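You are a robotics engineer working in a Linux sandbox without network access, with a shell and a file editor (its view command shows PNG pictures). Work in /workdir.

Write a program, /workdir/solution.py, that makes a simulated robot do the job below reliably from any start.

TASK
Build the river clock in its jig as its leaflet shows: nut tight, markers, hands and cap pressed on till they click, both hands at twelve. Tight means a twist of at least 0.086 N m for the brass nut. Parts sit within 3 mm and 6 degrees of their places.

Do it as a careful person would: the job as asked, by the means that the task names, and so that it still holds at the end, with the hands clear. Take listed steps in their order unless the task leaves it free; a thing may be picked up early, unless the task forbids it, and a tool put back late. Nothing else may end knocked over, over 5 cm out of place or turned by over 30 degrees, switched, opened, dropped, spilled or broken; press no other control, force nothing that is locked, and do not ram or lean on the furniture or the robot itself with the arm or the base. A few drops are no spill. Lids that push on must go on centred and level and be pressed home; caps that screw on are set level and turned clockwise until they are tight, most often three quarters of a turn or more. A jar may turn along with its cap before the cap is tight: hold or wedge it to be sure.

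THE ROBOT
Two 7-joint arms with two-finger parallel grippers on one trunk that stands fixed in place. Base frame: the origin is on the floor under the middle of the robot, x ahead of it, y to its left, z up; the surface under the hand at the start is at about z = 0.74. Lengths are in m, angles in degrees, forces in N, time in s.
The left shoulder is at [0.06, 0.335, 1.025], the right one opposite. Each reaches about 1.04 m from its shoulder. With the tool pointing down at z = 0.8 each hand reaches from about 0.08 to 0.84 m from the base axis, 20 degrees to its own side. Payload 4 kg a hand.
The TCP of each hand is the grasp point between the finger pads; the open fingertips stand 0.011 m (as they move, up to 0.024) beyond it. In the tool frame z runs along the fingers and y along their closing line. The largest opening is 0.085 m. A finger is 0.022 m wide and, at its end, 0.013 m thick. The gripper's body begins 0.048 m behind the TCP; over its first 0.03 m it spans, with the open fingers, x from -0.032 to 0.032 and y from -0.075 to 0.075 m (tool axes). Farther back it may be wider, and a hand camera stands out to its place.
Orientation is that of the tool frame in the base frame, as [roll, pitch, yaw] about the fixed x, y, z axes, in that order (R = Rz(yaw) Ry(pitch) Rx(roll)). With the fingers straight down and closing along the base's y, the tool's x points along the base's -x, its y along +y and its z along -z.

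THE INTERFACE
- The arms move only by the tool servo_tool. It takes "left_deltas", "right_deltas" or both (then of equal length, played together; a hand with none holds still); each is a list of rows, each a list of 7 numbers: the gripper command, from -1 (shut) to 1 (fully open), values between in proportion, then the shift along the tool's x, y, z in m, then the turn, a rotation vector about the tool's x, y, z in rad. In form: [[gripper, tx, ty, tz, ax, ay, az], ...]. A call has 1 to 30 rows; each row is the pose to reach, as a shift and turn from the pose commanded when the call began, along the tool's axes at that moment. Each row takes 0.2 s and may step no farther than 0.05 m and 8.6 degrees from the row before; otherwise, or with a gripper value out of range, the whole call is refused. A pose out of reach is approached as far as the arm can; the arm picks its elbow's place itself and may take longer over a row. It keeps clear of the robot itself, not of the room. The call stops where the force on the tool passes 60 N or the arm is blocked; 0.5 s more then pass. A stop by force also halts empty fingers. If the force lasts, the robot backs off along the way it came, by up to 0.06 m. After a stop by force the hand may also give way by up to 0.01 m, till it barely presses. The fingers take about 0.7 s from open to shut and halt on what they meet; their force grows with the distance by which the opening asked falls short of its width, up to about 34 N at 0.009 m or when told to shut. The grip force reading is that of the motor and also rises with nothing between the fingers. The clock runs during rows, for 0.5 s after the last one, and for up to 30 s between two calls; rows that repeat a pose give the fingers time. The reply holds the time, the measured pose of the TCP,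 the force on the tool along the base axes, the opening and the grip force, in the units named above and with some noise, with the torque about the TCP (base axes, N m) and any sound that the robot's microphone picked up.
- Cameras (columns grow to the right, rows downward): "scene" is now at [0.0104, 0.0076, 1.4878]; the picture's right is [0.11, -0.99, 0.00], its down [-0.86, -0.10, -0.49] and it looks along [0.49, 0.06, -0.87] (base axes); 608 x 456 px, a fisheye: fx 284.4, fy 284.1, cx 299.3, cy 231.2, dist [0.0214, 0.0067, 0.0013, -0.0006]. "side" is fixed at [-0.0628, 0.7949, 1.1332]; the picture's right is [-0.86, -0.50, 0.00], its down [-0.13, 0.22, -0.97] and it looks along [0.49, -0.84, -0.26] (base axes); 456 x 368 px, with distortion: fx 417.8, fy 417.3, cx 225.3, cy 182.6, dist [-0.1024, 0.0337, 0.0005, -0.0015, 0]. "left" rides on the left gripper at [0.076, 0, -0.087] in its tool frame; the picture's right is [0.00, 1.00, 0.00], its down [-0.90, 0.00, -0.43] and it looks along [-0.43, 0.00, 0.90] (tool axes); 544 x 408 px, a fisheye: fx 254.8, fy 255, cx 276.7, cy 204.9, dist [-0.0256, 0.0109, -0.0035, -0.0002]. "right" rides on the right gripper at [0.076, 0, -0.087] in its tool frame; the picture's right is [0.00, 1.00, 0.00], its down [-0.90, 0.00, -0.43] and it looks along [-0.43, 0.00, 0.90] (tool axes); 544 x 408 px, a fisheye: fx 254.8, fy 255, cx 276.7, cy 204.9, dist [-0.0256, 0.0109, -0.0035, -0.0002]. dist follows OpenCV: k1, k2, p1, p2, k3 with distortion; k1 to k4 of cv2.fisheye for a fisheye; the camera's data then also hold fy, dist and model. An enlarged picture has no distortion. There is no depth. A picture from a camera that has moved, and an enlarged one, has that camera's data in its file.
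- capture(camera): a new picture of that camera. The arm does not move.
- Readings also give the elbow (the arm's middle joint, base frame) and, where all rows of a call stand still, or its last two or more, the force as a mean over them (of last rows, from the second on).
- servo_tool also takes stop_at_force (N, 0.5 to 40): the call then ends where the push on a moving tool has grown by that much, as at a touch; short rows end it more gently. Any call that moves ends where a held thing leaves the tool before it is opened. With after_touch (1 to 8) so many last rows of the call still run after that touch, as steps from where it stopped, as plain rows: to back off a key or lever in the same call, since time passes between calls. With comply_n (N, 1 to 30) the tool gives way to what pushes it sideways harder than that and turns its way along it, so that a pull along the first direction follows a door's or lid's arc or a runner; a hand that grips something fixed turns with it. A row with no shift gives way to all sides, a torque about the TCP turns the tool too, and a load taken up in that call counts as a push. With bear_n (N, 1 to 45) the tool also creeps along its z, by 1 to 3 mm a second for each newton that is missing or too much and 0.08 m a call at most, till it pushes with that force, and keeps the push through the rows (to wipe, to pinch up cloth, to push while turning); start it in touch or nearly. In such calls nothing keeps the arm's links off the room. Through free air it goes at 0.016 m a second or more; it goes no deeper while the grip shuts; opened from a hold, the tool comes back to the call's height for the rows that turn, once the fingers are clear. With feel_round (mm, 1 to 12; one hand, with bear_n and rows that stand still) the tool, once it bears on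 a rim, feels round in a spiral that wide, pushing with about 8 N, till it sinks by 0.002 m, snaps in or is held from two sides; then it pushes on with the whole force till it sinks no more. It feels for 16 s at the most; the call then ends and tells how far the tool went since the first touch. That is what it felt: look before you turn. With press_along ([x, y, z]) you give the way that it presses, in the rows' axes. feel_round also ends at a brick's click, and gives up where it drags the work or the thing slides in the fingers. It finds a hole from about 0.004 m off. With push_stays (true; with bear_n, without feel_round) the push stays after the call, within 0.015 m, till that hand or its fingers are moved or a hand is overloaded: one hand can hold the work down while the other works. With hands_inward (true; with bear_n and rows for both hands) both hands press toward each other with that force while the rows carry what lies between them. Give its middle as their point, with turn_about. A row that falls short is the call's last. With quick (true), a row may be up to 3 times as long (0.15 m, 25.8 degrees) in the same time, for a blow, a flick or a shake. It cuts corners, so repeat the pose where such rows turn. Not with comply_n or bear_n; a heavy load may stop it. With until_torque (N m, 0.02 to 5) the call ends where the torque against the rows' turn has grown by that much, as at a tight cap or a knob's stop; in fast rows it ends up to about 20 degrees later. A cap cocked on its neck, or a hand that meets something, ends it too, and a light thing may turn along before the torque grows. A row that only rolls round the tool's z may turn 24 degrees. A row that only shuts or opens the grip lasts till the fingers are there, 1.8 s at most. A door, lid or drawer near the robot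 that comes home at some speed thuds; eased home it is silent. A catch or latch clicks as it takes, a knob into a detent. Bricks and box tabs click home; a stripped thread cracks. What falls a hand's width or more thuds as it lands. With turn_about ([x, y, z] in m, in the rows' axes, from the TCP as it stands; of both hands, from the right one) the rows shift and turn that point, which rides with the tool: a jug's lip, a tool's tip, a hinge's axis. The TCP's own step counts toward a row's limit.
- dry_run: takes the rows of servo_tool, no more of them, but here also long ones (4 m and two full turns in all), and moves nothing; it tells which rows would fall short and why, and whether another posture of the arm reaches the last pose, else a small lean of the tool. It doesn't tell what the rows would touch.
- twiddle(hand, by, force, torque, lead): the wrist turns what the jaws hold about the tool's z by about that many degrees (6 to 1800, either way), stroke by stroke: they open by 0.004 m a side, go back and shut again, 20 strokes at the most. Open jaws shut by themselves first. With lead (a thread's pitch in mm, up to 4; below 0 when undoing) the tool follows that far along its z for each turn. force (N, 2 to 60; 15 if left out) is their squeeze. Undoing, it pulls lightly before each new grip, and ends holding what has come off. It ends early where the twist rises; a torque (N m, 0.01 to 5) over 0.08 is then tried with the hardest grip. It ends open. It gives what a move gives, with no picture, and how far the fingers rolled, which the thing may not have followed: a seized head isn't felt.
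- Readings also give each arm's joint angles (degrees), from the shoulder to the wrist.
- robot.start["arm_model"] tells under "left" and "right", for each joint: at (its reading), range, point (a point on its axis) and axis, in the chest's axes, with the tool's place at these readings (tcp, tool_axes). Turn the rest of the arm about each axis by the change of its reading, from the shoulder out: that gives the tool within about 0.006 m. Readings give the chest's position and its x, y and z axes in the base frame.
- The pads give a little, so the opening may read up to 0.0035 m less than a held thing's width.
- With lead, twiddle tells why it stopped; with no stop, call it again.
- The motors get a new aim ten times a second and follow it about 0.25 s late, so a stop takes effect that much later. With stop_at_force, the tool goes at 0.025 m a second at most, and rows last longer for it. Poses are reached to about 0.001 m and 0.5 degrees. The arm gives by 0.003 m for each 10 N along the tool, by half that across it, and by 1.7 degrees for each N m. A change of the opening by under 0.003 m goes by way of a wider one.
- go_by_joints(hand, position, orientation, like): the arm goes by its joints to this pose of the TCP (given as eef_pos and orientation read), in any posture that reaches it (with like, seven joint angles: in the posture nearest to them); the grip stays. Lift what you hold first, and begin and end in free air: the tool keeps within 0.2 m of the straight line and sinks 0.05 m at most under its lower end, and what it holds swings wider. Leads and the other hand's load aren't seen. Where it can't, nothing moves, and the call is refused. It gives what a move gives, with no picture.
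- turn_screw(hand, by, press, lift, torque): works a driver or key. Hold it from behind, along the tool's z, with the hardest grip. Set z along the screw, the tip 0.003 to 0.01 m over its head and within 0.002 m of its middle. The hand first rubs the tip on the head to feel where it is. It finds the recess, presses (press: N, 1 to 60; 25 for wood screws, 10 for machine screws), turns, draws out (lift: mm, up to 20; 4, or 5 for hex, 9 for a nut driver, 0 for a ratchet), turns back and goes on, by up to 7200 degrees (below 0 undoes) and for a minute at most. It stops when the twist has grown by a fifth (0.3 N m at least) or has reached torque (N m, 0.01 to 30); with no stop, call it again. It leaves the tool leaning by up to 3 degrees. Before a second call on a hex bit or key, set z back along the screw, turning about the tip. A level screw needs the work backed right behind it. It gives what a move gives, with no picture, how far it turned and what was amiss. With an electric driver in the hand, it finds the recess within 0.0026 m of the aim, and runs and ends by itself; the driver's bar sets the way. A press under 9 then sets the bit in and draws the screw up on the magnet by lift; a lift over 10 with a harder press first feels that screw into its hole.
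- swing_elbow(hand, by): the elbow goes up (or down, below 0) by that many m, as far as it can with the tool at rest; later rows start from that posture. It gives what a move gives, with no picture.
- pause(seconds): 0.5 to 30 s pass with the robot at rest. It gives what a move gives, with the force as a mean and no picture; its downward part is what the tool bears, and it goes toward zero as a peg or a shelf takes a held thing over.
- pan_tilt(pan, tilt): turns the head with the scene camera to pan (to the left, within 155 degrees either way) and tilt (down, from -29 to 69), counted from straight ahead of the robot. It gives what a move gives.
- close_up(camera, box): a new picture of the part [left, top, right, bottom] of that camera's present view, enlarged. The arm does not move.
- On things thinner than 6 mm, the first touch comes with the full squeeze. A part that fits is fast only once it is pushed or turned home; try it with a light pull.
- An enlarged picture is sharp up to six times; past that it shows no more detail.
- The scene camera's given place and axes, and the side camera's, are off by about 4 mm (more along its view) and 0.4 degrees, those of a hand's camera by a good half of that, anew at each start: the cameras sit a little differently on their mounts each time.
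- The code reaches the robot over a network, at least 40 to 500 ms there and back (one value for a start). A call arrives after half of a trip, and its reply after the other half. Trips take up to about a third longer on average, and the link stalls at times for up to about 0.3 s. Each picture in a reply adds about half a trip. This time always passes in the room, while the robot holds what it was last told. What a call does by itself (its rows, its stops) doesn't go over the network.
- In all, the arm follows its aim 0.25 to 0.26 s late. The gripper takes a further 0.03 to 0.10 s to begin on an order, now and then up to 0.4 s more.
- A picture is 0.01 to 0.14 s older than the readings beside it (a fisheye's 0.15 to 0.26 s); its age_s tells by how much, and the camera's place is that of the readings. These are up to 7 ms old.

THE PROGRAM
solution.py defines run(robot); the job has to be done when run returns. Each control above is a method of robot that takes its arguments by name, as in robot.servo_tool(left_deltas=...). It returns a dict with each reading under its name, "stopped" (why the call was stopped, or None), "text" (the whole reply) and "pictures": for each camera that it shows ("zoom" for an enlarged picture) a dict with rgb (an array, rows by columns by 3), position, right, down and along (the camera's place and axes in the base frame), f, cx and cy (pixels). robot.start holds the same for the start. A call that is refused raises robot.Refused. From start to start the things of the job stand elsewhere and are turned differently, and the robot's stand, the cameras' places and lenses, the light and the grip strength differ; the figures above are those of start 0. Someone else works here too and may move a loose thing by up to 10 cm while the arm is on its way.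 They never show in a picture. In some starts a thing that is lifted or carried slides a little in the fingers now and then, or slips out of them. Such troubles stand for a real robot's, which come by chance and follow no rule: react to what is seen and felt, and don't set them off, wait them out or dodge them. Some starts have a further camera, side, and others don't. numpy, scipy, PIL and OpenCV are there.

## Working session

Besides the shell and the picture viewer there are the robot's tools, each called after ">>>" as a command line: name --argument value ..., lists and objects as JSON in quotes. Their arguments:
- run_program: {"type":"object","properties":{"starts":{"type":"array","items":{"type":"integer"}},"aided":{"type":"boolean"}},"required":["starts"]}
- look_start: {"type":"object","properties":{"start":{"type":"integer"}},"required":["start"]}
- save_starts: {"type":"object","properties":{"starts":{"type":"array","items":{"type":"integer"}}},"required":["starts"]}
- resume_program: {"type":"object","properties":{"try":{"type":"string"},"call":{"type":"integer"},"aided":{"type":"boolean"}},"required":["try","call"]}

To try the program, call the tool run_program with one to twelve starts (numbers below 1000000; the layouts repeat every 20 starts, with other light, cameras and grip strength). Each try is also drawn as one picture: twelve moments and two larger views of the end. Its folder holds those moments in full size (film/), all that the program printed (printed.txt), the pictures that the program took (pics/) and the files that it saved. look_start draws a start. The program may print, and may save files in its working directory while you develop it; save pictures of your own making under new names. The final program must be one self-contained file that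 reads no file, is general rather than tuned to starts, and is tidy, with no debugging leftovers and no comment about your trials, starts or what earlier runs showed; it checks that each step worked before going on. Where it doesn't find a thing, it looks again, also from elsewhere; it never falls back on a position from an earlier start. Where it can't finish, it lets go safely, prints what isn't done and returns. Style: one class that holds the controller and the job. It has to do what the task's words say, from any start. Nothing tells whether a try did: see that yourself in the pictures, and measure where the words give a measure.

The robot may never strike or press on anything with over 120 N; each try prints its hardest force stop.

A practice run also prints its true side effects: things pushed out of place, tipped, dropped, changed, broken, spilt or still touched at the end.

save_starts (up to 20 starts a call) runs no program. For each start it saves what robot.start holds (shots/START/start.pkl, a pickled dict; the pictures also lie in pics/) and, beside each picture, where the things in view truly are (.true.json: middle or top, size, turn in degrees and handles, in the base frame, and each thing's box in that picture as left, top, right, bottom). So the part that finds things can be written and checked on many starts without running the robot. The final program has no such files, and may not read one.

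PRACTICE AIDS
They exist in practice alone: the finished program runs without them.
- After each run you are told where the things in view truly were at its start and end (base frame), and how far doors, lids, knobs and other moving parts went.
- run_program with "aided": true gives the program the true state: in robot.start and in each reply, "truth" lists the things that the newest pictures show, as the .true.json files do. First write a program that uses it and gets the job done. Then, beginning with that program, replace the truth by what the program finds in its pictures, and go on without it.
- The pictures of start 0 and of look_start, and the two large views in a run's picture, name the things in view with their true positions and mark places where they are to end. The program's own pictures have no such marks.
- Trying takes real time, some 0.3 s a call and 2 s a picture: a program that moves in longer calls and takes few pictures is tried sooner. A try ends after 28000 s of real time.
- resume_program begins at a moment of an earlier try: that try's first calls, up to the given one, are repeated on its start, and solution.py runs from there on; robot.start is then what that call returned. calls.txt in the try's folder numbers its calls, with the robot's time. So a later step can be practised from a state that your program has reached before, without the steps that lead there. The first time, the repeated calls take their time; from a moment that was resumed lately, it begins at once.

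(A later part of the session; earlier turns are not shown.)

```bash
cd /workdir; sed -n 1450,1892p dev/clock.py
```

```text
            yield self.laid
        home = seat if self.home is None else self.home + part.middle
        way = np.linspace(home, seat, 20)
        for number, (earlier, views) in enumerate(zip(self.reference, self.rounds())):
            if number == 0:
                self.follow_trays(part)
            places, obstacles, shade = [], self.obstacles(), tray_shade(views)
            for view, before in zip(views, earlier):
                for blob in spot_changes(view, before, self.mounted + self.stock):
                    heights = np.arange(SHAFT_TIP, BENCH, -MM)[:, None]
                    sight = through(view.origin, blob.centre, heights)
                    free = np.cumsum(overlap(obstacles, sight) > 0) == 0
                    place = sight[max(0, free.sum() - 7)]
                    astray = min(apart(place, one) for one in way) / 0.03
                    places.append((astray + unlikeness(part, blob, shade, 10), place))
            places.sort(key=lambda pair: pair[0])
            yield from (place for doubt, place in places[:3] if doubt < 6)
            if number == 0:
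                yield from (seat + part.entry / 2 * UP, home)
            yield from (place for _, place in places[:6])

    def examine(self, part, guess, known):
        """Look at a place from two sides, clear of the dial, and fit a part to what is there."""
        def stations(way, near):
            eyes = [at(guess, CRUISE - CAMERA_PLACE[2]) + reach * toward(way)
                    for reach in (near, near + 0.13)]
            return [(eye, (way + 90) % 180) for eye in eyes]

        def cost(option):
            total = option[1] / 10 + abs(wrap(option[0] - 60 * self.examined)) / 1e5
            for eye, yaw in stations(*option):
                total += outside(eye, (0.33, -0.25), (0.6, 0.3))
                total += strain(eye - tool(yaw).apply(CAMERA_PLACE), tool(yaw)) * 5 * MM
                total += sum(max(0, DIAL_RADIUS + 0.015 - apart(through(eye, guess, z), self.axis))
                             for z in (FACE - DIAL_THICKNESS, FACE)
                             if z > guess[2] + 0.01 and self.twelve is not None)
            return total

        option = min(itertools.product(range(0, 360, 30), (-0.05, 0, 0.05, 0.1)), key=cost)
        self.examined += 1
        views = [self.look_from("right", eye, yaw, guess, 0.04 + part.middle[0], 0.03)
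                 for eye, yaw in stations(*option)]
        colours = self.colours[id(part)]
        found = fit_tumbled(views, part, colours / max(colours.sum(), 1), guess, known)
        if part.stem and found.score < 2 * FOUND:  # In a shadow only its shape tells a marker.
            shape = fit_tumbled(views, part, 0 * colours, guess, known)
            if abs(shape.up[2]) < 0.7 and shape.score > 2.25 * FOUND:
                return shape
        return found

    def search(self, part, target):
        """How and where a part lies."""
        seat, seen = target[:3] + yawed(target[3]).apply(part.middle), []
        for guess in self.sightings(part, seat):
            if all(np.linalg.norm(guess - other) > 8 * MM for other in seen):
                seen.append(guess)
                known = self.stock + [(kind, pose) for kind, pose in self.mounted
                                      if max(apart(guess, seat), apart(pose, target)) > 8 * MM]
                found = self.examine(part, guess, known)
                below = apart(found.origin, target) < 4 * MM and found.origin[2] < part.seat - 5 * MM
                if found.score > 2 * FOUND and found.middle[2] > BENCH - 8 * MM and not below:
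                    self.laid = found.middle
                    return found
        self.laid = None
        raise RuntimeError("it isn't to be seen")

    def grips(self, part, found):
        """Ways to take a part; the cheapest let the tool stand it up by a change of its lean."""
        head = found.origin + part.wall / 2 * found.up
        under = part.wall / 2 * abs(found.up[2]) + part.radius * np.hypot(*found.up[:2])
        ground = self.ground(found.middle)
        aloft = head[2] - under - ground > 4 * MM
        floor = head[2] - under - MM if aloft else ground
        above = max(head[2] - floor, under)
        most, stands = 25 if part.blade.size else MOST_LEAN, found.up[2] > STANDS
        ways = list(itertools.product(range(0, 360, 15), range(-40, 51, 10), np.arange(-7, 8, 3.5)))
        if part.blade.size and stands:
            ways += [(turned, 0, way * out) for turned, way in ((0, -1), (180, 1)) for out in (20, 27)]
        for (turned, lean, aside), play in itertools.product(ways, (0.011, 0.006)):
            yaw, aside, by_blade = 45 + wrap(found.yaw + turned - 45), aside * MM, abs(aside) > 7
            sin, cos = np.sin(np.radians(lean)), np.cos(np.radians(lean))
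            depth = (above - 11 * MM * abs(sin) - aside * sin) / cos
            turn = tool(yaw, lean)
            up = turn.inv().apply(found.up)
            upright = np.degrees(np.arctan2(up[0], -up[2]))
            later = np.clip(upright, LEAST_LEAN, most) if abs(up[1]) < 0.6 else 0
            plain = lean == 0 and abs(aside) < MM
            if part.blade.size:
                askew = abs(np.sin(np.radians(turned))) ** (1 + stands) + (90 < turned < 270) / 8
                plain = plain and turned == 0
            elif stands:
                askew = abs(np.cos(np.radians(turned))) * np.hypot(*found.up[:2]) / 4
            else:
                askew = min(abs(up[1]), 0.5)
            width = max(2 * part.radius, (part.top + part.stem) * abs(up[1]))
            across = up[1] * part.stem / 2
            cost = (150 * askew + min(abs(upright - later), 30 + abs(upright - later) / 3)
                    + abs(lean) / 3 + abs(yaw - 90) / 30 + abs(aside) / MM + 15 * (play < 0.01)
                    + 30 * (stands and not plain) + 40 * max(0, min(3 * MM, under / 2) - depth) / MM)
            yield SimpleNamespace(
                cost=cost, turn=turn, yaw=yaw, later=later, aloft=aloft, plain=plain, play=play,
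                width=2 * part.blade[0] if by_blade else width, thin=part.thin or by_blade,
                roll=-EDGE_ROLL * round(up[1]) * bool(found.roll),
                tips=at(head, floor + above) - turn.apply([aside, across, -depth]))

    def plan_grip(self, part, found):
        """The best grip for which the gripper has room all the way in and the arm has reach."""
        obstacles, best = [*self.obstacles(), *spot_leaflet(self.reference[0]), KEEP_OUT], None
        if part.blade.size:
            obstacles.append(block(found.middle, found.origin[2] + BLADE_THICKNESS, yaw=found.yaw,
                                   half=(part.middle[0], part.blade[0] - 2.5 * MM)))
        for grip in sorted(self.grips(part, found), key=lambda grip: grip.cost):
            if best and grip.cost > best.cost:
                break
            back = grip.turn.apply(-UP)
            way = grip.tips + np.array([min(out, 0.07) * back + max(0, out - 0.07) * UP
                                        for out in np.arange(0, 0.13, 0.014)])
            hull = way[:, None] + grip.turn.apply(gripper_hull(grip.width + grip.play))
            tcps = [way[0] + 0.024 * back, at(way[-1] + 0.024 * back, CRUISE)]
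            grip.cost += (40 * max(0, overlap(obstacles, hull, 2.5 * MM).max() / MM - 1)
                          + 2 * overlap(obstacles, hull[0], 8 * MM).max() / MM
                          + 6 * max(strain(tcp, grip.turn) for tcp in tcps)
                          + 50 * sum(apart(miss.tips, grip.tips) < 0.01
                                     and abs(wrap(miss.yaw - grip.yaw, 180)) < 10
                                     for miss in self.misses))
            if best is None or grip.cost < best.cost:
                best = grip
        return best

    def comes_loose(self, way):
        """Draw what the fingers hold a little way, and ease it back unless it comes freely."""
        start = self.pose("right")[0]
        self.anchor("right", start)
        self.shift("right", 3 * MM * way, MM)
        pull = -(self.call("pause", seconds=1)["right_ft_force"] @ way)
        self.width["right"] = self.state["right_opening"]
        self.check_hold("right")
        if pull > 1.3:
            self.move("right", start, step=MM)
        return pull <= 1.3

    def pick_up(self, part, found, grip):
        """Take a part however it lies; False if a light pull doesn't move it."""
        back = grip.turn.apply(-UP)
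        place = grip.tips + fingertip(2 * part.radius) * back
        self.travel("right", place + 0.07 * back, grip.turn, grip.width + grip.play)
        try:
            if self.move("right", place + 0.012 * back, step=5 * MM, stop_at_force=4):
                self.move("right", place - 3 * MM * back * (not grip.aloft), step=2 * MM,
                          stop_at_force=4)
            if (self.pose("right")[0] - place) @ back > 5 * MM:
                raise RuntimeError("the fingers met something on their way down")
            self.pinch(grip.width) if grip.thin and not grip.aloft else self.take("right")
            self.note_held(found.origin, found.middle)
            free = self.state["right_opening"] < grip.width + 2.5 * MM and self.comes_loose(back)
            if not free:
                self.grip("right", grip.width + grip.play)
            return free
        finally:
            self.move("right", place + 0.07 * back, step=0.01)

    def lay_down(self, part, lean=0, roll=0):
        """Set the held part down, with the tool at a lean or a roll, on a flat place with room."""
        if part is RUBBER:
            rest = self.jig[:3] + yawed(self.jig[3]).apply([-0.08, JIG_BERTH, 0])
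        elif part.blade.size and self.trays:
            rest = at(self.trays[0].centre, self.trays[0].top)
        elif part is CAP:
            rest = at(self.axis, FACE) + 0.036 * toward(self.twelve - 105)
        else:
            rest = at(self.axis, FACE) + 0.043 * toward(self.twelve - 45)
        turn = tool(60 if part is RUBBER else LEAN_YAW - 180 * (roll < 0), lean, roll)
        place = rest + (part.stem + 0.018) * UP - turn.apply(self.in_hand)
        self.travel("right", place + 0.01 * UP * bool(roll), turn)
        self.check_hold("right")
        self.probe("right", 0.035, 3, 1.5 * MM)
        self.grip("right", self.state["right_opening"] + 0.01)
        self.shift("right", turn.apply(-0.025 * UP) + 0.02 * UP, 6 * MM)
        self.laid = at(place + turn.apply(self.middle_in_hand), rest[2] + 7 * MM)
        self.misses = []

    def retrieve(self, part, target):
        """Find a part again, stand it up and grip it; False if it is on its target."""
        if self.holds("right"):
            self.lay_down(part)
        elif part.thin and self.laid is None and self.see_seated(part, target) is not None:
            return False
        for _ in range(4):
            found = self.search(part, target)
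            upright = found.up[2] > STANDS
            arrived = ((upright or part.stem or part is NUT) and apart(found.origin, target) < 3.5 * MM
                       and found.origin[2] - part.seat < MM + (not part.thin) * part.entry + 2 * MM)
            grip = self.plan_grip(part, found)
            self.misses.append(grip)
            if arrived and len(self.misses) == 1:
                return False
            levels = [self.ground(found.middle) + part.stem]
            levels += [TRAY for tray in self.trays if beside(tray, found.origin) < 0
                       and (tray.top == HOLDER) == bool(part.stem)]
            level = min(levels, key=lambda z: abs(z - found.origin[2] - MM))
            if (upright and grip.plain and abs(level - found.origin[2]) < 6 * MM
                    and (part.thin or len(self.misses) < 4) and not (arrived and part is NUT)
                    and self.grasp(part, np.r_[at(found.origin, level), grip.yaw], grip.play)):
                return True
            if self.pick_up(part, found, grip):
                self.lay_down(part, grip.later, grip.roll)
            elif arrived:
                return False
        raise RuntimeError("it won't stand up")

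    # --- Setting the small parts -----------------------------------------------------------------

    def straighten(self, part, target):
        """Turn a held clock hand to its target's yaw; return a part's offset and a view of it."""
        tcp, turn = self.pose("right")
        offset = turn.apply(self.in_hand)
        held, score, view = self.see(part, [*(tcp + offset), yaw_of(turn)], 3 * MM, 15)
        if score > FOUND:
            offset = held[:3] - view.tcp
        if part.blade.size:
            self.move("right", self.aim["right"][0],
                      yawed(wrap(target[3] - held[3])) * turn if score > FOUND else tool(target[3]))
        return offset, view

    def offer(self, part, target):
        """Carry the held part over its target; return the TCP's place for its seat, and a view."""
        turn = tool(target[3], lean_of(self.aim["right"][1]))
        offset = turn.apply(self.in_hand)
        drop = -offset[2]
        way = np.linspace(self.aim["right"][0], target[:3], 40)
        over_shaft = min(apart(point, self.axis) for point in way) < 0.035
        top = SHAFT_TIP if over_shaft else FACE + 2 * MM
        self.bring("right", at(target, top + 0.012 + part.stem) - offset, turn,
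                   TRAY + 0.014 + max(part.stem, -part.bite / 2) + drop)
        if part.stem and over_shaft:
            self.settle("right", at(target, FACE + 0.012 + part.stem + drop))
        self.check_hold("right")
        offset, view = self.straighten(part, target)
        return at(target[:3] - offset, part.seat + drop), view

    def release(self, part):
        self.grip("right", 2 * part.radius + 5.5 * MM)
        self.laid = None

    def see_seated(self, part, target, turn=12):
        """The pose of a part on the shaft as seen from above, or None if it isn't there."""
        gap, over = 2 * part.radius + 0.02, at(target, SHAFT_TIP + 0.035)
        if apart(self.aim["right"][0], target) > 0.01:
            self.travel("right", over, tool(target[3]), gap)
        else:
            self.rise("right", SHAFT_TIP + 0.03)
            self.gap["right"] = gap
            self.settle("right", over, tool(target[3]) if part.blade.size else None)
        pose, score, view = self.see(part, target, 4 * MM, turn)
        # A part that sits too high seems to lie farther from the camera.
        near = apart(pose, target[:3] + MM * toward(bearing(view.origin - target[:3]))) < 3.6 * MM
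        return pose if score > 0.6 * FOUND and near else None

    def confirm(self, part, target, turn=12):
        pose = self.see_seated(part, target, turn)
        if pose is None:
            raise RuntimeError("it doesn't sit on the shaft")
        self.axis = at(self.axis + (pose[:3] - self.axis) / 3, self.axis[2])
        return pose

    def note_set(self, part, pose):
        self.loose = without(self.loose, part)
        self.mounted.append((part, pose))

    def on_shaft(self, part, yaw):
        return np.r_[at(self.axis, part.seat), yaw]

    def set_washer(self, part):
        target = self.on_shaft(part, 90)
        if self.obtain(part, target):
            self.lower("right", self.offer(part, target)[0], part.entry)
            self.release(part)
        self.confirm(part, target)
        self.note_set(part, target)

    def start_thread(self, target):
        """Put the held nut on its thread and give it a first turn."""
        self.lower("right", self.offer(NUT, target)[0], NUT.entry)
        if self.height("right") > NUT.seat + 5.5 * MM + self.in_hand[2]:
            self.bear("right", 5, feel_round=3)
        place, turn = self.aim["right"]
        self.follow("right", line("right", [(place, turn), (place, tool(target[3] - 140))], MM),
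                    bear_n=4)
        self.anchor("right", self.pose("right")[0])
        self.grip("right", 2 * NUT.radius + 8 * MM)

    def set_nut(self):
        target = self.on_shaft(NUT, 130)
        height = NUT.seat + 3 * MM + fingertip(2 * NUT.radius)
        if self.obtain(NUT, target):
            self.start_thread(target)
        else:
            self.travel("right", at(target, height), tool(target[3] - 140), 2 * NUT.radius + 8 * MM)
        for _ in range(9):
            self.aim["right"] = (self.aim["right"][0], tool(target[3] - 140))
            self.anchor("right", at((self.pose("right")[0] + target[:3]) / 2, height))
            reply = self.call("twiddle", hand="right", by=360, force=15, torque=NUT_TORQUE,
                              lead=NUT_LEAD)
            self.aim["right"], self.gap["right"] = self.pose("right"), self.state["right_opening"]
            if "rose to the torque" in reply["text"]:
                break
            if abs(self.gap["right"] - 2 * NUT.radius - 8 * MM) > 4 * MM:
                raise RuntimeError("the fingers lost it")
        else:
            raise RuntimeError("it doesn't come tight")
        self.confirm(NUT, target)
        self.note_set(NUT, target)

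    def push(self):
        """Press on, yielding sideways, unless the part has clicked."""
        if not self.clicks:
            self.bear("right", PRESS_FORCE + 3 * min(self.failures, 4), comply_n=1.5)

    def insert(self, part, place, force=3):
        """Press the held part home and let go of it. A grip across the first frees a jam."""
        self.lower("right", place, part.entry, force)
        self.push()
        for turn in (-90, 90):
            if self.clicks or part.blade.size or self.height("right") < place[2]:
                break
            self.check_hold("right")
            self.release(part)
            self.move("right", self.aim["right"][0], yawed(turn) * self.aim["right"][1])
            self.take("right", 2 * part.radius)
            self.push()
        self.release(part)

    def press(self, part, target):
        """Press a part home with the fingertips, unless it has clicked."""
        if not self.clicks:
            gap = 2 * part.bore + MM if part.bore else 0
            seated = part.seat + part.top + fingertip(gap)
            self.travel("right", at(target, seated + 0.014), tool(target[3]), gap)
            if not self.probe("right", 0.017, 3, 1.5 * MM):
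                raise RuntimeError("it isn't in its place")
            self.push()
            if not self.clicks and abs(self.height("right") - seated) > MM:
                raise RuntimeError("it didn't click")
            self.clicks += 1

    def set_marker(self, hour):
        part = marker(hour)
        hole = np.r_[at(self.axis + HOUR_RADIUS * toward(self.twelve - 30 * hour), FACE), 90]
        if self.obtain(part, hole):
            place, view = self.offer(part, hole)
            seen, score = fit(view, arc(hole_radius(hour), 0), hole, [4 * MM, 4 * MM, 0, 0], MM)
            if score > FOUND:
                place += (seen - hole)[:3]
                self.twelve += wrap(bearing(seen[:3] - self.axis) - bearing(hole[:3] - self.axis)) / 2
            self.insert(part, place)
        self.press(part, hole)
        self.note_set(part, hole)

    def twelve_on_shaft(self, part):
        return self.on_shaft(part, (self.jig[3] + self.twelve) / 2)

    def turn_to_twelve(self, part, slack):
        """Turn a clock hand on its shaft until it points to twelve."""
        target = self.twelve_on_shaft(part)
        for _ in range(4):
            pose = self.confirm(part, target, 180)
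            pose[3] = wrap(pose[3])
            if abs(pose[3] - target[3]) < slack:
                return
            if self.grasp(part, pose + [0, 0, 1.5 * MM, 0]):
                self.straighten(part, target)
                self.release(part)
        raise RuntimeError("it doesn't point to twelve")

    def set_hand(self, part):
        target = self.twelve_on_shaft(part)
        if self.obtain(part, target):
            self.insert(part, self.offer(part, target)[0], 5)
        self.press(part, target)
        self.turn_to_twelve(part, 2.5)
        self.note_set(part, target)

    def set_cap(self):
        target = self.on_shaft(CAP, 90)
        if self.obtain(CAP, target):
            self.insert(CAP, self.offer(CAP, target)[0])
        self.press(CAP, target)
        self.confirm(CAP, target)
        self.note_set(CAP, target)

    # --- The job ---------------------------------------------------------------------------------

    def steps(self):
        return [
            ("finding the jig", self.prepare),
            ("movement", self.set_movement),
            ("movement check", self.check_movement),
            ("rubber washer", partial(self.set_washer, RUBBER)),
            ("dial", self.set_dial),
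            ("dial check", self.check_dial),
            ("steel washer", partial(self.set_washer, STEEL)),
            ("nut", self.set_nut),
            ("dial check", self.check_dial),
            *((f"marker {hour}", partial(self.set_marker, hour))
              for hour in (12, 3, 6, 9, 4, 5, 7, 8, 10, 11, 1, 2)),
            ("dial check", partial(self.check_dial, True)),
            ("hour hand", partial(self.set_hand, HOUR)),
            ("minute hand", partial(self.set_hand, MINUTE)),
            ("cap", self.set_cap),
            ("hand check", partial(self.turn_to_twelve, MINUTE, 4)),
        ]

    def attempt(self, name, step):
        """Do a step, anew if it goes wrong; whether it worked."""
        self.begin_step()
        for _ in range(TRIES):
            try:
                self.unhand()
                step()
                return True
            except (RuntimeError, self.robot.Refused) as trouble:
                print(f"{name}: {trouble}")
                self.failures += 1
        return False

    def clear_away(self, hand):
        self.put_back(hand)
        self.park(hand)

    def build(self):
        steps = self.steps()
        while steps and self.attempt(*steps[0]):
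            steps.pop(0)
        for hand in ("right", "left"):
            self.attempt(f"clearing the {hand} hand", partial(self.clear_away, hand))
        if steps:
            print("Not done:", ", ".join(name for name, _ in steps))
        else:
            print("The clock is built.")


def run(robot):
    ClockBuilder(robot).build()
```

```bash
cd /workdir; cat /tmp/mv.py; echo ------; cat /tmp/c.py; echo ------; cat dev/wrap.py; echo -----; cat /tmp/t.py; echo ----; cat dev/tr.sh; cat dev/mk.py; ls; ls runs 2>/dev/null | tail -5
```

```text
import sys; sys.path.insert(0,'/workdir/dev')
from cases import *
from multiprocessing import Pool
cv2.setNumThreads(1)
cs=[c for p in ('047_*','049_*','052_start5[36]') for c in load(p) if c['part'] in ('BRASS','MAPLE') and c['found']['score']>0.5 and abs(c['found']['up'][2])>0.6]
def one(c):
    f=fit_tumbled([unpack(v) for v in c['views']],getattr(clock,c['part']),c['colours'].astype(float),c['guess'],[(getattr(clock,n),q) for n,q in c['known']]); o=c['found']
    return f"{c['id'][1:]} {c['part'][0]} t{o['tilt']:.0f}>{f.tilt:.0f} z{o['middle'][2]*1000:.0f}>{f.middle[2]*1000:.0f} s{f.score:.2f}"
if __name__=='__main__':
    print(len(cs)); print('; '.join(Pool(2).map(one,cs)))
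------
import sys; sys.path.insert(0,'/workdir/dev')
from cases import *
cs={c['id']:c for r in {i.split('#')[0] for i in sys.argv[1].split(',')} for c in load(r.replace(':','_start'))}; ims=[];labs=[]
for i in sys.argv[1].split(','):
    c=cs[i]; part=getattr(clock,c['part']); views=[unpack(v) for v in c['views']]
    f=fit_tumbled(views,part,c['colours'].astype(float),c['guess'],[(getattr(clock,n),q) for n,q in c['known']]) if len(sys.argv)>2 else SimpleNamespace(**c['found'])
    ims.append(tiles(views,part,f,240)); labs.append(f"{i} {c['part'][:3]} s{f.score:.2f} e{f.evidence:.0f} t{f.tilt:.0f} r{getattr(f,'roll',0)}")
montage(ims,'/tmp/m.png',3,None,labs)
------


# ================= development wrapper =================
import pickle as _pk, sys as _sys, traceback as _tb, re as _re
_LOG = open('trace.txt', 'w'); _OV = []; _N = [0]; _STEP = ['']
def _log(*a): print(*a, file=_LOG); _LOG.flush()
def _r(v, k=1000): return '[' + ' '.join(f'{x*k:.1f}' for x in v) + ']'
_fit = fit
def fit(view, outline, guess, spans, step):
    pose, score = _fit(view, outline, guess, spans, step)
    f = _sys._getframe(1); name = f.f_code.co_name
    if name == 'fit_solid':
        if 'finer' not in f.f_locals: return pose, score
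        guess = f.f_locals['guess']; f = f.f_back; name = f.f_code.co_name
    if name in ('see', 'fit_dial', 'see_dial'): name += '<' + f.f_back.f_code.co_name
    _log(f'    FIT#{len(_OV)} {name} score {score:.2f} at {_r(pose[:3])} yaw {pose[3]:.1f} d {_r(pose[:3]-np.array(guess)[:3])} {pose[3]-guess[3]:.1f}')
    uv = project(view, placed(outline, np.array([pose])))[0, :, 0]
    c = (uv.min(0)+uv.max(0))/2; r = np.ptp(uv, axis=0).max()*0.75+25
    A = np.array([[160/r, 0, 160-160/r*c[0]], [0, 160/r, 160-160/r*c[1]]])
    im = cv2.warpAffine(view.rgb, A, (320, 320), flags=cv2.INTER_AREA)
    for p in uv @ A[:, :2].T + A[:, 2]: cv2.circle(im, tuple(np.round(p*16).astype(int)), 14, (255, 0, 255), -1, cv2.LINE_AA, 4)
    _OV.append((f'{len(_OV)} {_STEP[0]} {name.split("<")[-1]} {score:.2f}', cv2.imencode('.jpg', im[..., ::-1])[1].tobytes()))
    return pose, score
_NAMES = {id(v): k for k, v in list(globals().items()) if isinstance(v, SimpleNamespace)}
_TRUE = dict(RUBBER='rubber', STEEL='steel', NUT='nut', BRASS='brass hour', MAPLE='maple', HOUR='hour hand', MINUTE='minute', CAP='cap')
_CASES, _CHANGES, _B = [], [], [None]
def _pack(v): return {**vars(v), 'rgb': cv2.imencode('.jpg', v.rgb, [1, 95])[1]}
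def _unpack(v): return SimpleNamespace(**{**v, 'rgb': cv2.imdecode(v['rgb'], 1)})
def _things():
    th = _B[0].state.get('truth') or []
    return th['things'] if isinstance(th, dict) else th
_fit_tumbled = fit_tumbled
def fit_tumbled(views, part, colours, guess, known):
    f = _fit_tumbled(views, part, colours, guess, known); name = _NAMES[id(part)]
    th = sorted([t for t in _things() if _TRUE[name] in t['name']], key=lambda t: apart(t['centre'], guess))[:1]
    _log(f'    TUMBLED#{len(_CASES)} {name} ev {f.evidence:.0f} score {f.score:.2f} guess {_r(guess)} at {_r(f.middle)} yaw {f.yaw:.0f} tilt {f.tilt:.0f} roll {f.roll}', *[f"TRUE {_r(t['centre'])} {t['yaw']} {t['tilt']}" for t in th])
    _CASES.append(dict(part=name, guess=guess, views=[_pack(v) for v in views], found=vars(f), truth=th, step=_STEP[0], colours=colours.astype('f2'), known=[(_NAMES[id(p)], q) for p, q in known])); return f
_spot_changes = spot_changes
def spot_changes(view, earlier, known):
    out = _spot_changes(view, earlier, known); _log('    CHANGES', *[_r(p.centre[:2]) for p in out][:8])
    _CHANGES.append(dict(view=_pack(view), earlier=_pack(earlier), known=[(_NAMES[id(p)], q) for p, q in known], step=_STEP[0])); return out
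class Logged(ClockBuilder):
    seen = []
    def call(self, control, **kw):
        _N[0] += 1; reply = super().call(control, **kw)
        if 't' in reply and control != 'dry_run' and (_sys._getframe(1).f_code.co_name != 'anchor' or reply['stopped']):
            h = kw.get('hand') or ('left' if 'left_deltas' in kw else 'right'); s = self.state
            f = _sys._getframe(1); names = []
            while f and f.f_code.co_name != 'attempt': names.append(f.f_code.co_name); f = f.f_back
            extra = [l[:110] for l in reply['text'].split('\n') if not l.startswith(('t:', 'left_', 'right_', 'chest', 'head', 'stops so far', 'truth', 'hardest')) and 'joints allow' not in l]
            extra = [_re.sub(r'the force on the tool changed.*', 'touch', e).replace('the commanded pose is now', '') for e in extra if e]
            o = s[h+'_orientation']
            if 'left_deltas' in kw and 'right_deltas' in kw:
                extra = [f"| r {_r(s['right_eef_pos'])} F{_r(s['right_ft_force'],1)}"] + extra
            _log(f"{_N[0]} t{s['t']} {'<'.join([n for n in names if n not in ("follow","move","carry","_c")][:2])} {h[0]} {_r(s[h+'_eef_pos'])} {o[0]%360:.1f},{o[1]:.1f},{o[2]:.1f} F{_r(s[h+'_ft_force'],1)} op{s[h+'_opening']*1000:.1f}", *extra, *([f"ELBOW {s['right_elbow']}"] if s['right_elbow'][1] < -0.36 else []))
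        return reply
    def look(self, camera, point, half):
        v = super().look(camera, point, half)
        self.seen.append((_N[0], _STEP[0], {k: x for k, x in vars(v).items() if k != 'rgb'})); return v
    def plan_grip(self, part, found):
        g = super().plan_grip(part, found); lean = -g.turn.as_euler('xyz', degrees=True)[1]
        _log(f'    PLAN cost {g.cost:.0f} yaw {g.yaw:.0f} lean {lean:.0f} later {g.later:.0f} tips {_r(g.tips)} plain {g.plain} thin {g.thin} ground {self.ground(found.middle):.3f}'); return g
    countdown = None
    def arm_drop(self, hand, most):
        if self.dropped.count(_STEP[0]) < DROPS.get(_STEP[0], 1) and _re.search(DROP, _STEP[0]):
            self.dropped = self.dropped + (_STEP[0],); rng = np.random.default_rng(int(self.state['t'] * 10)); self.drop_hand = hand
            self.countdown = int(rng.integers(2, 5) if rng.random() < 0.15 else rng.integers(5, most))
    def offer(self, part, target):
        self.arm_drop('right', 38 if part.stem else 30)
        return super().offer(part, target)
    def bring(self, hand, *a):
        if hand == 'left': self.arm_drop('left', 30)
        return super().bring(hand, *a)
    dropped = ()
    def follow(self, hand, poses, **options):
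        if self.countdown is not None and hand == self.drop_hand:
            if self.countdown >= len(poses) and not options: self.countdown -= len(poses)
            else:
                n = 0 if options else self.countdown; self.countdown = None
                if n > 20: super().follow(hand, poses[:n - 5]); poses, n = poses[n - 5:], 5
                poses = (list(poses) + [poses[-1]] * 4)[:n + 4]; rows = self.rows(hand, poses)
                for row in rows[hand + '_deltas'][n:]: row[0] = 2 * (self.state[hand + '_opening'] + 0.008) / FULL_OPENING - 1
                _log('    DROP at', _r(poses[n][0])); self.call('servo_tool', **rows); self.aim[hand] = poses[-1]
                self.gap[hand] = self.state[hand + '_opening']; self.rise(hand, self.aim[hand][0][2] + 0.02 + 0.05 * (hand == 'left')); self.grip(hand, 0)
                raise RuntimeError('forced drop')
        return super().follow(hand, poses, **options)
    def steps(self):
        return super().steps()[FIRST:LAST]
    def attempt(self, name, step):
        self.count = getattr(self, 'count', -1) + 1; _STEP[0] = name
        d = {k: v for k, v in vars(self).items() if k not in ('robot', 'lens', 'views', 'reference')}
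        d['state'] = {k: v for k, v in self.state.items() if k not in ('pictures', 'truth')}
        d['loose'] = [_NAMES[id(p)] for p in self.loose]
        for k in ('stock', 'mounted'): d[k] = [(_NAMES[id(p)], q) for p, q in d[k]]
        d['colours'] = {_NAMES[k]: c.astype('f2') if c.any() else 0 for k, c in self.colours.items()}
        if self.count < 7 or self.count == FIRST: REFS[self.count] = ([_pack(v) for v in self.views], [[_pack(v) for v in g] for g in self.reference])
        STATES[self.count] = (_N[0], _pk.dumps(d))
        _log(f'== step {self.count} {name} after call {_N[0]}')
        def traced():
            try: step()
            except Exception as e:
                _log('!! ', name, repr(e))
                raise
        ok = super().attempt(name, traced)
        if not ok and GO_ON and name.startswith(('rubber', 'steel', 'nut', 'marker', 'hour', 'minute', 'cap')):
            print('SKIPPED', name); super().attempt('clear', partial(self.put_back, 'right')); return True
        return ok
STATES, REFS = {}, {}; GO_ON = False; DROPS = {}
def restore(robot):
    old = _pk.load(open(RESUME, 'rb')); b = Logged.__new__(Logged); _N[0], d = old['states'][FIRST]; vars(b).update(_pk.loads(d))
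    views, ref = old['refs'][max(k for k in old['refs'] if k <= FIRST)]
    b.robot, b.lens, b.views, b.reference = robot, old['lens'], [_unpack(v) for v in views], [[_unpack(v) for v in g] for g in ref]; b.count -= 1
    b.loose = [globals()[n] for n in b.loose]
    b.colours = {id(globals()[k]): np.zeros((48, 48, 48)) + c for k, c in b.colours.items()}
    for k in ('stock', 'mounted'): setattr(b, k, [(globals()[n], q) for n, q in getattr(b, k)])
    return b
def run(robot):
    b = _B[0] = restore(robot) if RESUME else Logged(robot)
    try: b.build()
    except Exception: print(_tb.format_exc()[-900:])
    print('t', b.state.get('t'), 'calls', _N[0])
    _pk.dump(dict(states=STATES, refs=REFS, lens=b.lens, ov=_OV, seen=b.seen, cases=_CASES, changes=_CHANGES), open('dev.pkl', 'wb'))
-----
import os
_n = int(os.getcwd().split('start')[-1]) if 'start' in os.getcwd() else 0
_steps = Logged.steps
def _pinch_test(self, part):
    rest = self.jig[:3] + yawed(self.jig[3]).apply([-0.06, JIG_BERTH, 0]); width = 2 * part.radius
    self.obtain(part, None)
    self.travel('right', rest + 0.04 * UP, tool(90)); self.probe('right', 0.03, 3); self.grip('right', width + 0.011)
    rng = np.random.default_rng(_n); pose = np.r_[rest, 90]
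    variants = list(itertools.product([(0, 0), (10, 7), (10, 10), (3, 7)], (3.5, 7), (4, 7)))
    for rep in range(3):
        for k in rng.permutation(len(variants)):
            (lean, off), down, shut = variants[k]
            if self.state['t'] > 1500: return
            try:
                self.gap['right'] = width + 0.011
                self.settle('right', at(self.aim['right'][0], BENCH + 0.055), tool(90)); self.anchor('right', pose[:3] + 0.055 * UP)
                pose, score, view = self.see(part, pose, 0.014, 0)
                if score < FOUND: _log('PINCH lost'); return
                turn = tool(90, lean); corner = turn.apply([-off * MM, 0, fingertip(width)])
                self.settle('right', pose[:3] + 4 * MM * UP - corner, turn)
                self.bear('right', 8); self.shift('right', -down * MM * UP)
                f0 = self.state['right_ft_force'][2]
                self.grip('right', width - shut * MM)
                o1, f1, z1 = self.state['right_opening'], self.state['right_ft_force'][2], self.height('right')
                start = self.aim['right'][0]
                with suppress(RuntimeError): self.rise('right', start[2] + 0.025)
                o2, g2 = self.state['right_opening'], self.state['right_grasp_force']
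                _log(f'PINCH {lean} {off} {down} {shut} : f0 {f0:.1f} f1 {f1:.1f} z {z1*1000:.1f} o1 {o1*1000:.1f} o2 {o2*1000:.1f} g {g2:.1f}')
                if o2 > width - shut * MM + 1.2 * MM: self.move('right', start + (down + 2) * MM * UP, step=0.006)
                self.grip('right', width + 0.011)
            except RuntimeError as e: _log('PINCH error', e)
def _topple_test(self):
    for k in range(5):
        taken = self.fetch_movement(); self.vacated = taken[:3] if self.vacated is None else self.vacated
        if taken is None: return
        yaw = [-90, -50, -75, -60, -100][(k + _n) % 5]
        self.travel('left', self.vacated + (0.06 + 0.01 * k) * UP, tool(yaw, 60))
        self.move('left', self.aim['left'][0], tool(yaw, 84)); self.grip('left', 0.08); self.move('left', self.aim['left'][0] + 0.05 * UP, tool(yaw, 60))
        _log('TOPPLED'); self.views = []
        for _ in range(4):
            taken = self.fetch_movement()
            if taken is not None: _log('UPRIGHT'); self.put_back('left'); break
            _log('TILT BACK', self.tilt_movement_back()); self.views = []
def _sel(self):
    s = _steps(self)
    if _n == 2018: return s[:4]
    if _n < 60: return s
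    if _n < 80: return s[:3] + [('pinch', partial(_pinch_test, self, RUBBER if _n == 69 else STEEL))]
    if _n < 100: return s[:1] + [('topple', partial(_topple_test, self))] + s[1:3]
    return s
Logged.steps = _sel
if _n < 60:
    TRIES = 9; DROP = '^(hour hand|minute hand|cap)$'; DROPS.update({'hour hand': 3, 'minute hand': 3, 'cap': 1})
elif _n < 100: TRIES = 2
_attempt = Logged.attempt
def _att(self, name, step):
    def timed():
        if self.state['t'] > 2000 and not name.startswith('clear'): raise RuntimeError('test time is over')
        step()
    return _attempt(self, name, timed)
Logged.attempt = _att
----
#!/bin/bash
# tr.sh run first_step last_step [width]
sed -n "/== step $2 /,/== step $3 /p" /workdir/runs/$1/trace.txt | sed 's/_c<//; s/stopped in row/row/; s/(right hand)://; s/the right tool went since the first touch/went/; s/ 180.0,/ 180,/; s/RuntimeError//' | grep -v -E "CHANGES|park|^[0-9]+ t[0-9.]+ (rise|anchor|lean)[ <]|settle[<a-z_]* r \[[-0-9. ]* 9[0-9][0-9]\.[0-9]\]" | cut -c1-${4:-150}
"""mk.py [first] [last] [resume run folder]: build the logged solution.py"""
import sys,pickle,os
a=sys.argv[1:]+[None]*3
first=int(a[0] or 0); last=int(a[1]) if a[1] and a[1]!='-' else None; res=a[2] and f'/workdir/runs/{a[2]}/dev.pkl'
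drop=os.environ.get("DROP","^$"); extra=open(os.environ['EXTRA']).read() if 'EXTRA' in os.environ else ''
open('/workdir/solution.py','w').write(open('/workdir/dev/clock.py').read()+f'\nFIRST, LAST, RESUME, DROP = {first}, {last}, {res!r}, {drop!r}\n'+open('/workdir/dev/wrap.py').read()+extra)
if res: print('call',pickle.load(open(res,'rb'))['states'][first][0])
__pycache__
dev
pics
runs
shots
solution.py
start0
trace.txt
052_start66
052_start68
052_start69
052_start80
052_start87
```

```bash
cd /workdir; grep -n -E "^== |^!!|TUMBLED|PLAN|heard" runs/052_start53/trace.txt | cut -c1-170 | sed -n 1,140p
```

```text
1:== step 0 finding the jig after call 0
12:== step 1 movement after call 14
34:== step 2 movement check after call 34
42:== step 3 rubber washer after call 45
60:== step 4 dial after call 69
100:== step 5 dial check after call 100
108:== step 6 steel washer after call 112
124:== step 7 nut after call 131
148:== step 8 dial check after call 167
152:== step 9 marker 12 after call 171
165:186 t563.6 bear<push r [528.3 72.1 850.4] 179.3,-0.5,90.2 F[-0.4 -1.4 17.1] op16.0 heard: snap
167:== step 10 marker 3 after call 188
182:208 t604.2 bear<push r [466.2 6.5 850.5] 179.4,-0.4,90.2 F[-0.7 -0.7 16.2] op15.8 heard: snap
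184:== step 11 marker 6 after call 210
193:!!  marker 6 RuntimeError('the right arm: stopped in row 11 (right hand): the held thing left the tool; the commanded pose is now the measured one')
201:    TUMBLED#0 BRASS ev 128 score 0.82 guess [352.6 -59.4 747.0] at [354.2 -56.4 748.3] yaw -4 tilt 180 roll 0
202:    PLAN cost 68 yaw 86 lean -0 later 66 tips [354.2 -56.4 740.0] plain True thin False ground 0.740
210:240 t670.1 rise<travel r [354.3 -55.3 914.1] 180.0,-0.1,86.1 F[0.1 -0.8 0.1] op0.0 heard: thud stopped in row 6 (right hand): the held thing left the tool;  the measu
211:!!  marker 6 RuntimeError('the right arm: stopped in row 6 (right hand): the held thing left the tool; the commanded pose is now the measured one')
218:    TUMBLED#1 BRASS ev 153 score 0.80 guess [412.3 -84.0 760.0] at [410.9 -83.1 762.4] yaw -8 tilt 174 roll 0
219:    PLAN cost 69 yaw -8 lean -0 later 66 tips [411.3 -83.2 754.0] plain True thin False ground 0.754
229:!!  marker 6 RuntimeError('the right arm: stopped in row 1 (right hand): the held thing left the tool; the commanded pose is now the measured one')
237:    TUMBLED#2 BRASS ev 133 score 0.79 guess [411.8 -81.0 760.0] at [411.8 -80.9 761.5] yaw -4 tilt 180 roll 0
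238:    PLAN cost 68 yaw 86 lean -0 later 66 tips [411.8 -80.9 754.0] plain True thin False ground 0.754
265:    TUMBLED#3 BRASS ev 69 score 0.74 guess [496.6 40.8 833.0] at [500.0 34.4 832.6] yaw 124 tilt 72 roll 0
266:    PLAN cost 4 yaw 124 lean -10 later 62 tips [498.3 36.8 827.9] plain False thin False ground 0.826
295:    TUMBLED#4 BRASS ev 106 score 0.69 guess [495.8 41.9 833.0] at [495.6 41.4 842.8] yaw 338 tilt 168 roll 0
296:    PLAN cost 68 yaw -22 lean -10 later 66 tips [495.8 41.3 835.2] plain False thin False ground 0.826
326:    TUMBLED#5 BRASS ev 63 score 0.69 guess [496.6 40.7 833.0] at [491.0 48.2 832.5] yaw 304 tilt 78 roll 0
327:    PLAN cost 10 yaw -56 lean -10 later 66 tips [492.7 45.7 827.9] plain False thin False ground 0.826
349:!!  marker 6 RuntimeError("it won't stand up")
358:    TUMBLED#6 BRASS ev 81 score 0.60 guess [495.8 41.9 833.0] at [495.4 43.1 843.1] yaw 266 tilt 168 roll 0
359:    PLAN cost 70 yaw -94 lean -10 later 66 tips [495.4 42.8 835.5] plain False thin False ground 0.826
390:    TUMBLED#7 BRASS ev 70 score 0.75 guess [496.6 40.7 833.0] at [491.3 49.3 833.9] yaw 304 tilt 78 roll 0
391:    PLAN cost 10 yaw -56 lean -10 later 66 tips [492.9 46.8 827.9] plain False thin False ground 0.826
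422:    TUMBLED#8 BRASS ev 81 score 0.62 guess [495.8 41.8 833.0] at [497.1 42.4 840.3] yaw 323 tilt 168 roll 0
423:    PLAN cost 68 yaw -37 lean -0 later 66 tips [497.8 41.8 830.8] plain True thin False ground 0.826
449:    TUMBLED#9 BRASS ev 69 score 0.72 guess [496.6 40.7 833.0] at [492.5 45.2 833.2] yaw 304 tilt 78 roll 0
450:    PLAN cost 10 yaw -56 lean -10 later 66 tips [494.2 42.7 827.9] plain False thin False ground 0.826
472:!!  marker 6 RuntimeError("it won't stand up")
481:    TUMBLED#10 BRASS ev 104 score 0.67 guess [495.8 41.8 833.0] at [494.4 43.6 839.4] yaw 323 tilt 168 roll 0
482:    PLAN cost 68 yaw -37 lean -0 later 66 tips [495.1 43.1 829.9] plain True thin False ground 0.826
509:    TUMBLED#11 BRASS ev 63 score 0.74 guess [496.6 40.7 833.0] at [492.7 42.8 833.3] yaw 296 tilt 72 roll 0
510:    PLAN cost 9 yaw -64 lean -10 later 62 tips [493.9 40.2 827.9] plain False thin False ground 0.826
540:    TUMBLED#12 BRASS ev 78 score 0.59 guess [495.8 41.9 833.0] at [495.9 43.9 842.9] yaw 0 tilt 186 roll 0
541:    PLAN cost 69 yaw 180 lean -10 later 66 tips [496.0 43.9 836.1] plain False thin False ground 0.826
570:    TUMBLED#13 BRASS ev 84 score 0.81 guess [496.6 40.7 833.0] at [489.1 47.9 830.7] yaw 296 tilt 78 roll 0
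571:    PLAN cost 11 yaw -64 lean -10 later 66 tips [490.5 45.2 827.9] plain False thin False ground 0.826
594:!!  marker 6 RuntimeError("it won't stand up")
603:    TUMBLED#14 BRASS ev 80 score 0.61 guess [495.8 41.9 833.0] at [496.7 41.3 839.9] yaw 307 tilt 168 roll 0
604:    PLAN cost 69 yaw -53 lean -0 later 66 tips [497.2 40.6 830.4] plain True thin False ground 0.826
631:    TUMBLED#15 BRASS ev 65 score 0.71 guess [496.6 40.7 833.0] at [492.9 45.0 834.2] yaw 304 tilt 78 roll 0
632:    PLAN cost 10 yaw -56 lean -10 later 66 tips [494.5 42.6 827.9] plain False thin False ground 0.826
662:    TUMBLED#16 BRASS ev 104 score 0.67 guess [495.8 41.9 833.0] at [493.6 44.7 840.0] yaw 330 tilt 168 roll 0
663:    PLAN cost 68 yaw -30 lean -10 later 66 tips [493.8 44.6 832.4] plain False thin False ground 0.826
693:    TUMBLED#17 BRASS ev 65 score 0.74 guess [496.6 40.7 833.0] at [494.1 46.0 833.5] yaw 304 tilt 72 roll 0
694:    PLAN cost 8 yaw -56 lean -10 later 62 tips [495.7 43.7 827.9] plain False thin False ground 0.826
705:!!  marker 6 RuntimeError('the right arm: stopped in row 2 (right hand): the held thing left the tool; the commanded pose is now the measured one')
713:    TUMBLED#18 BRASS ev 1 score 0.22 guess [523.4 61.3 832.0] at [532.6 70.7 823.6] yaw 169 tilt 120 roll 0
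714:    TUMBLED#19 BRASS ev 16 score 0.25 guess [523.4 61.3 832.0] at [521.0 46.1 822.7] yaw 64 tilt 138 roll 0
717:    TUMBLED#20 BRASS ev -54 score 0.16 guess [401.4 69.0 827.9] at [400.3 69.3 820.3] yaw 165 tilt 162 roll 0
718:    TUMBLED#21 BRASS ev 37 score 0.36 guess [401.4 69.0 827.9] at [400.4 69.4 820.7] yaw 161 tilt 162 roll 0
721:    TUMBLED#22 BRASS ev 15 score 0.29 guess [407.5 -98.5 754.5] at [402.8 -131.7 759.5] yaw 266 tilt 138 roll 0
722:    TUMBLED#23 BRASS ev 56 score 0.46 guess [407.5 -98.5 754.5] at [406.5 -93.4 751.7] yaw 229 tilt 156 roll 0
725:    TUMBLED#24 BRASS ev -7 score 0.13 guess [514.9 101.6 832.0] at [530.1 75.0 828.0] yaw 289 tilt 24 roll 0
726:    TUMBLED#25 BRASS ev 18 score 0.25 guess [514.9 101.6 832.0] at [520.2 101.0 822.1] yaw 300 tilt 144 roll 0
729:    TUMBLED#26 BRASS ev -60 score 0.13 guess [463.4 139.0 832.0] at [443.1 151.6 826.3] yaw 203 tilt 156 roll 0
730:    TUMBLED#27 BRASS ev 33 score 0.32 guess [463.4 139.0 832.0] at [445.1 152.4 820.3] yaw 307 tilt 150 roll 0
733:    TUMBLED#28 BRASS ev -52 score 0.17 guess [431.8 134.5 832.0] at [444.1 152.8 822.4] yaw 49 tilt 168 roll 0
734:    TUMBLED#29 BRASS ev 39 score 0.37 guess [431.8 134.5 832.0] at [444.4 152.8 822.3] yaw 41 tilt 162 roll 0
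737:    TUMBLED#30 BRASS ev -69 score 0.10 guess [462.9 130.6 832.0] at [444.0 154.3 823.3] yaw 90 tilt 138 roll 0
738:    TUMBLED#31 BRASS ev 28 score 0.30 guess [462.9 130.6 832.0] at [444.0 154.3 823.3] yaw 90 tilt 138 roll 0
741:    TUMBLED#32 BRASS ev -61 score 0.12 guess [431.4 123.2 832.0] at [442.5 151.1 827.4] yaw 199 tilt 162 roll 0
742:    TUMBLED#33 BRASS ev 30 score 0.32 guess [431.4 123.2 832.0] at [442.5 151.1 827.4] yaw 199 tilt 162 roll 0
747:    TUMBLED#34 BRASS ev -55 score 0.16 guess [405.0 59.1 832.0] at [403.9 70.0 820.5] yaw 23 tilt 156 roll 0
748:    TUMBLED#35 BRASS ev 39 score 0.36 guess [405.0 59.1 832.0] at [403.9 70.7 820.8] yaw 37 tilt 150 roll 0
751:    TUMBLED#36 BRASS ev -53 score -0.01 guess [414.9 31.5 832.0] at [418.6 53.2 873.5] yaw 120 tilt 72 roll 0
752:    TUMBLED#37 BRASS ev 20 score 0.25 guess [414.9 31.5 832.0] at [410.7 33.6 819.4] yaw 262 tilt 144 roll 0
755:    TUMBLED#38 BRASS ev -57 score 0.14 guess [413.0 92.7 832.0] at [401.7 70.9 820.8] yaw 52 tilt 162 roll 0
756:    TUMBLED#39 BRASS ev 24 score 0.29 guess [413.0 92.7 832.0] at [403.1 70.8 839.2] yaw 270 tilt 120 roll 0
759:    TUMBLED#40 BRASS ev -65 score 0.11 guess [475.1 -87.2 747.0] at [465.3 -85.0 748.5] yaw 203 tilt 156 roll 0
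760:    TUMBLED#41 BRASS ev 26 score 0.29 guess [475.1 -87.2 747.0] at [464.4 -85.4 746.5] yaw 217 tilt 144 roll 0
763:    TUMBLED#42 BRASS ev -5 score 0.12 guess [453.8 55.7 832.0] at [463.9 69.9 838.0] yaw 19 tilt 24 roll 0
764:    TUMBLED#43 BRASS ev 16 score 0.28 guess [453.8 55.7 832.0] at [475.8 33.0 825.3] yaw 278 tilt 78 roll 0
767:    TUMBLED#44 BRASS ev -82 score 0.03 guess [430.9 -73.1 747.0] at [416.4 -83.4 750.1] yaw 79 tilt 18 roll 0
768:    TUMBLED#45 BRASS ev 10 score 0.24 guess [430.9 -73.1 747.0] at [414.4 -81.8 751.1] yaw 349 tilt 36 roll 0
774:    TUMBLED#46 BRASS ev -54 score 0.17 guess [398.7 75.8 832.0] at [404.0 71.1 820.7] yaw 30 tilt 156 roll 0
775:    TUMBLED#47 BRASS ev 40 score 0.37 guess [398.7 75.8 832.0] at [403.2 71.7 821.3] yaw 53 tilt 156 roll 0
778:    TUMBLED#48 BRASS ev -62 score 0.10 guess [391.5 101.9 832.0] at [376.9 103.2 789.5] yaw 285 tilt 174 roll 0
779:    TUMBLED#49 BRASS ev 25 score 0.29 guess [391.5 101.9 832.0] at [376.0 102.8 789.3] yaw 353 tilt 168 roll 0
782:    TUMBLED#50 BRASS ev -13 score 0.12 guess [370.1 -182.6 747.0] at [395.2 -173.0 762.2] yaw 38 tilt 18 roll 0
783:    TUMBLED#51 BRASS ev 9 score 0.23 guess [370.1 -182.6 747.0] at [382.7 -197.1 749.0] yaw 79 tilt 42 roll 0
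786:    TUMBLED#52 BRASS ev 2 score 0.19 guess [456.9 -12.6 832.0] at [468.1 6.6 826.0] yaw 7 tilt 12 roll 0
787:    TUMBLED#53 BRASS ev 31 score 0.32 guess [456.9 -12.6 832.0] at [461.2 -11.7 836.6] yaw 236 tilt 156 roll 0
788:!!  marker 6 RuntimeError("it isn't to be seen")
789:!!  marker 6 RuntimeError('test time is over')
790:== step 12 clearing the right hand after call 852
792:== step 13 clearing the left hand after call 853
```

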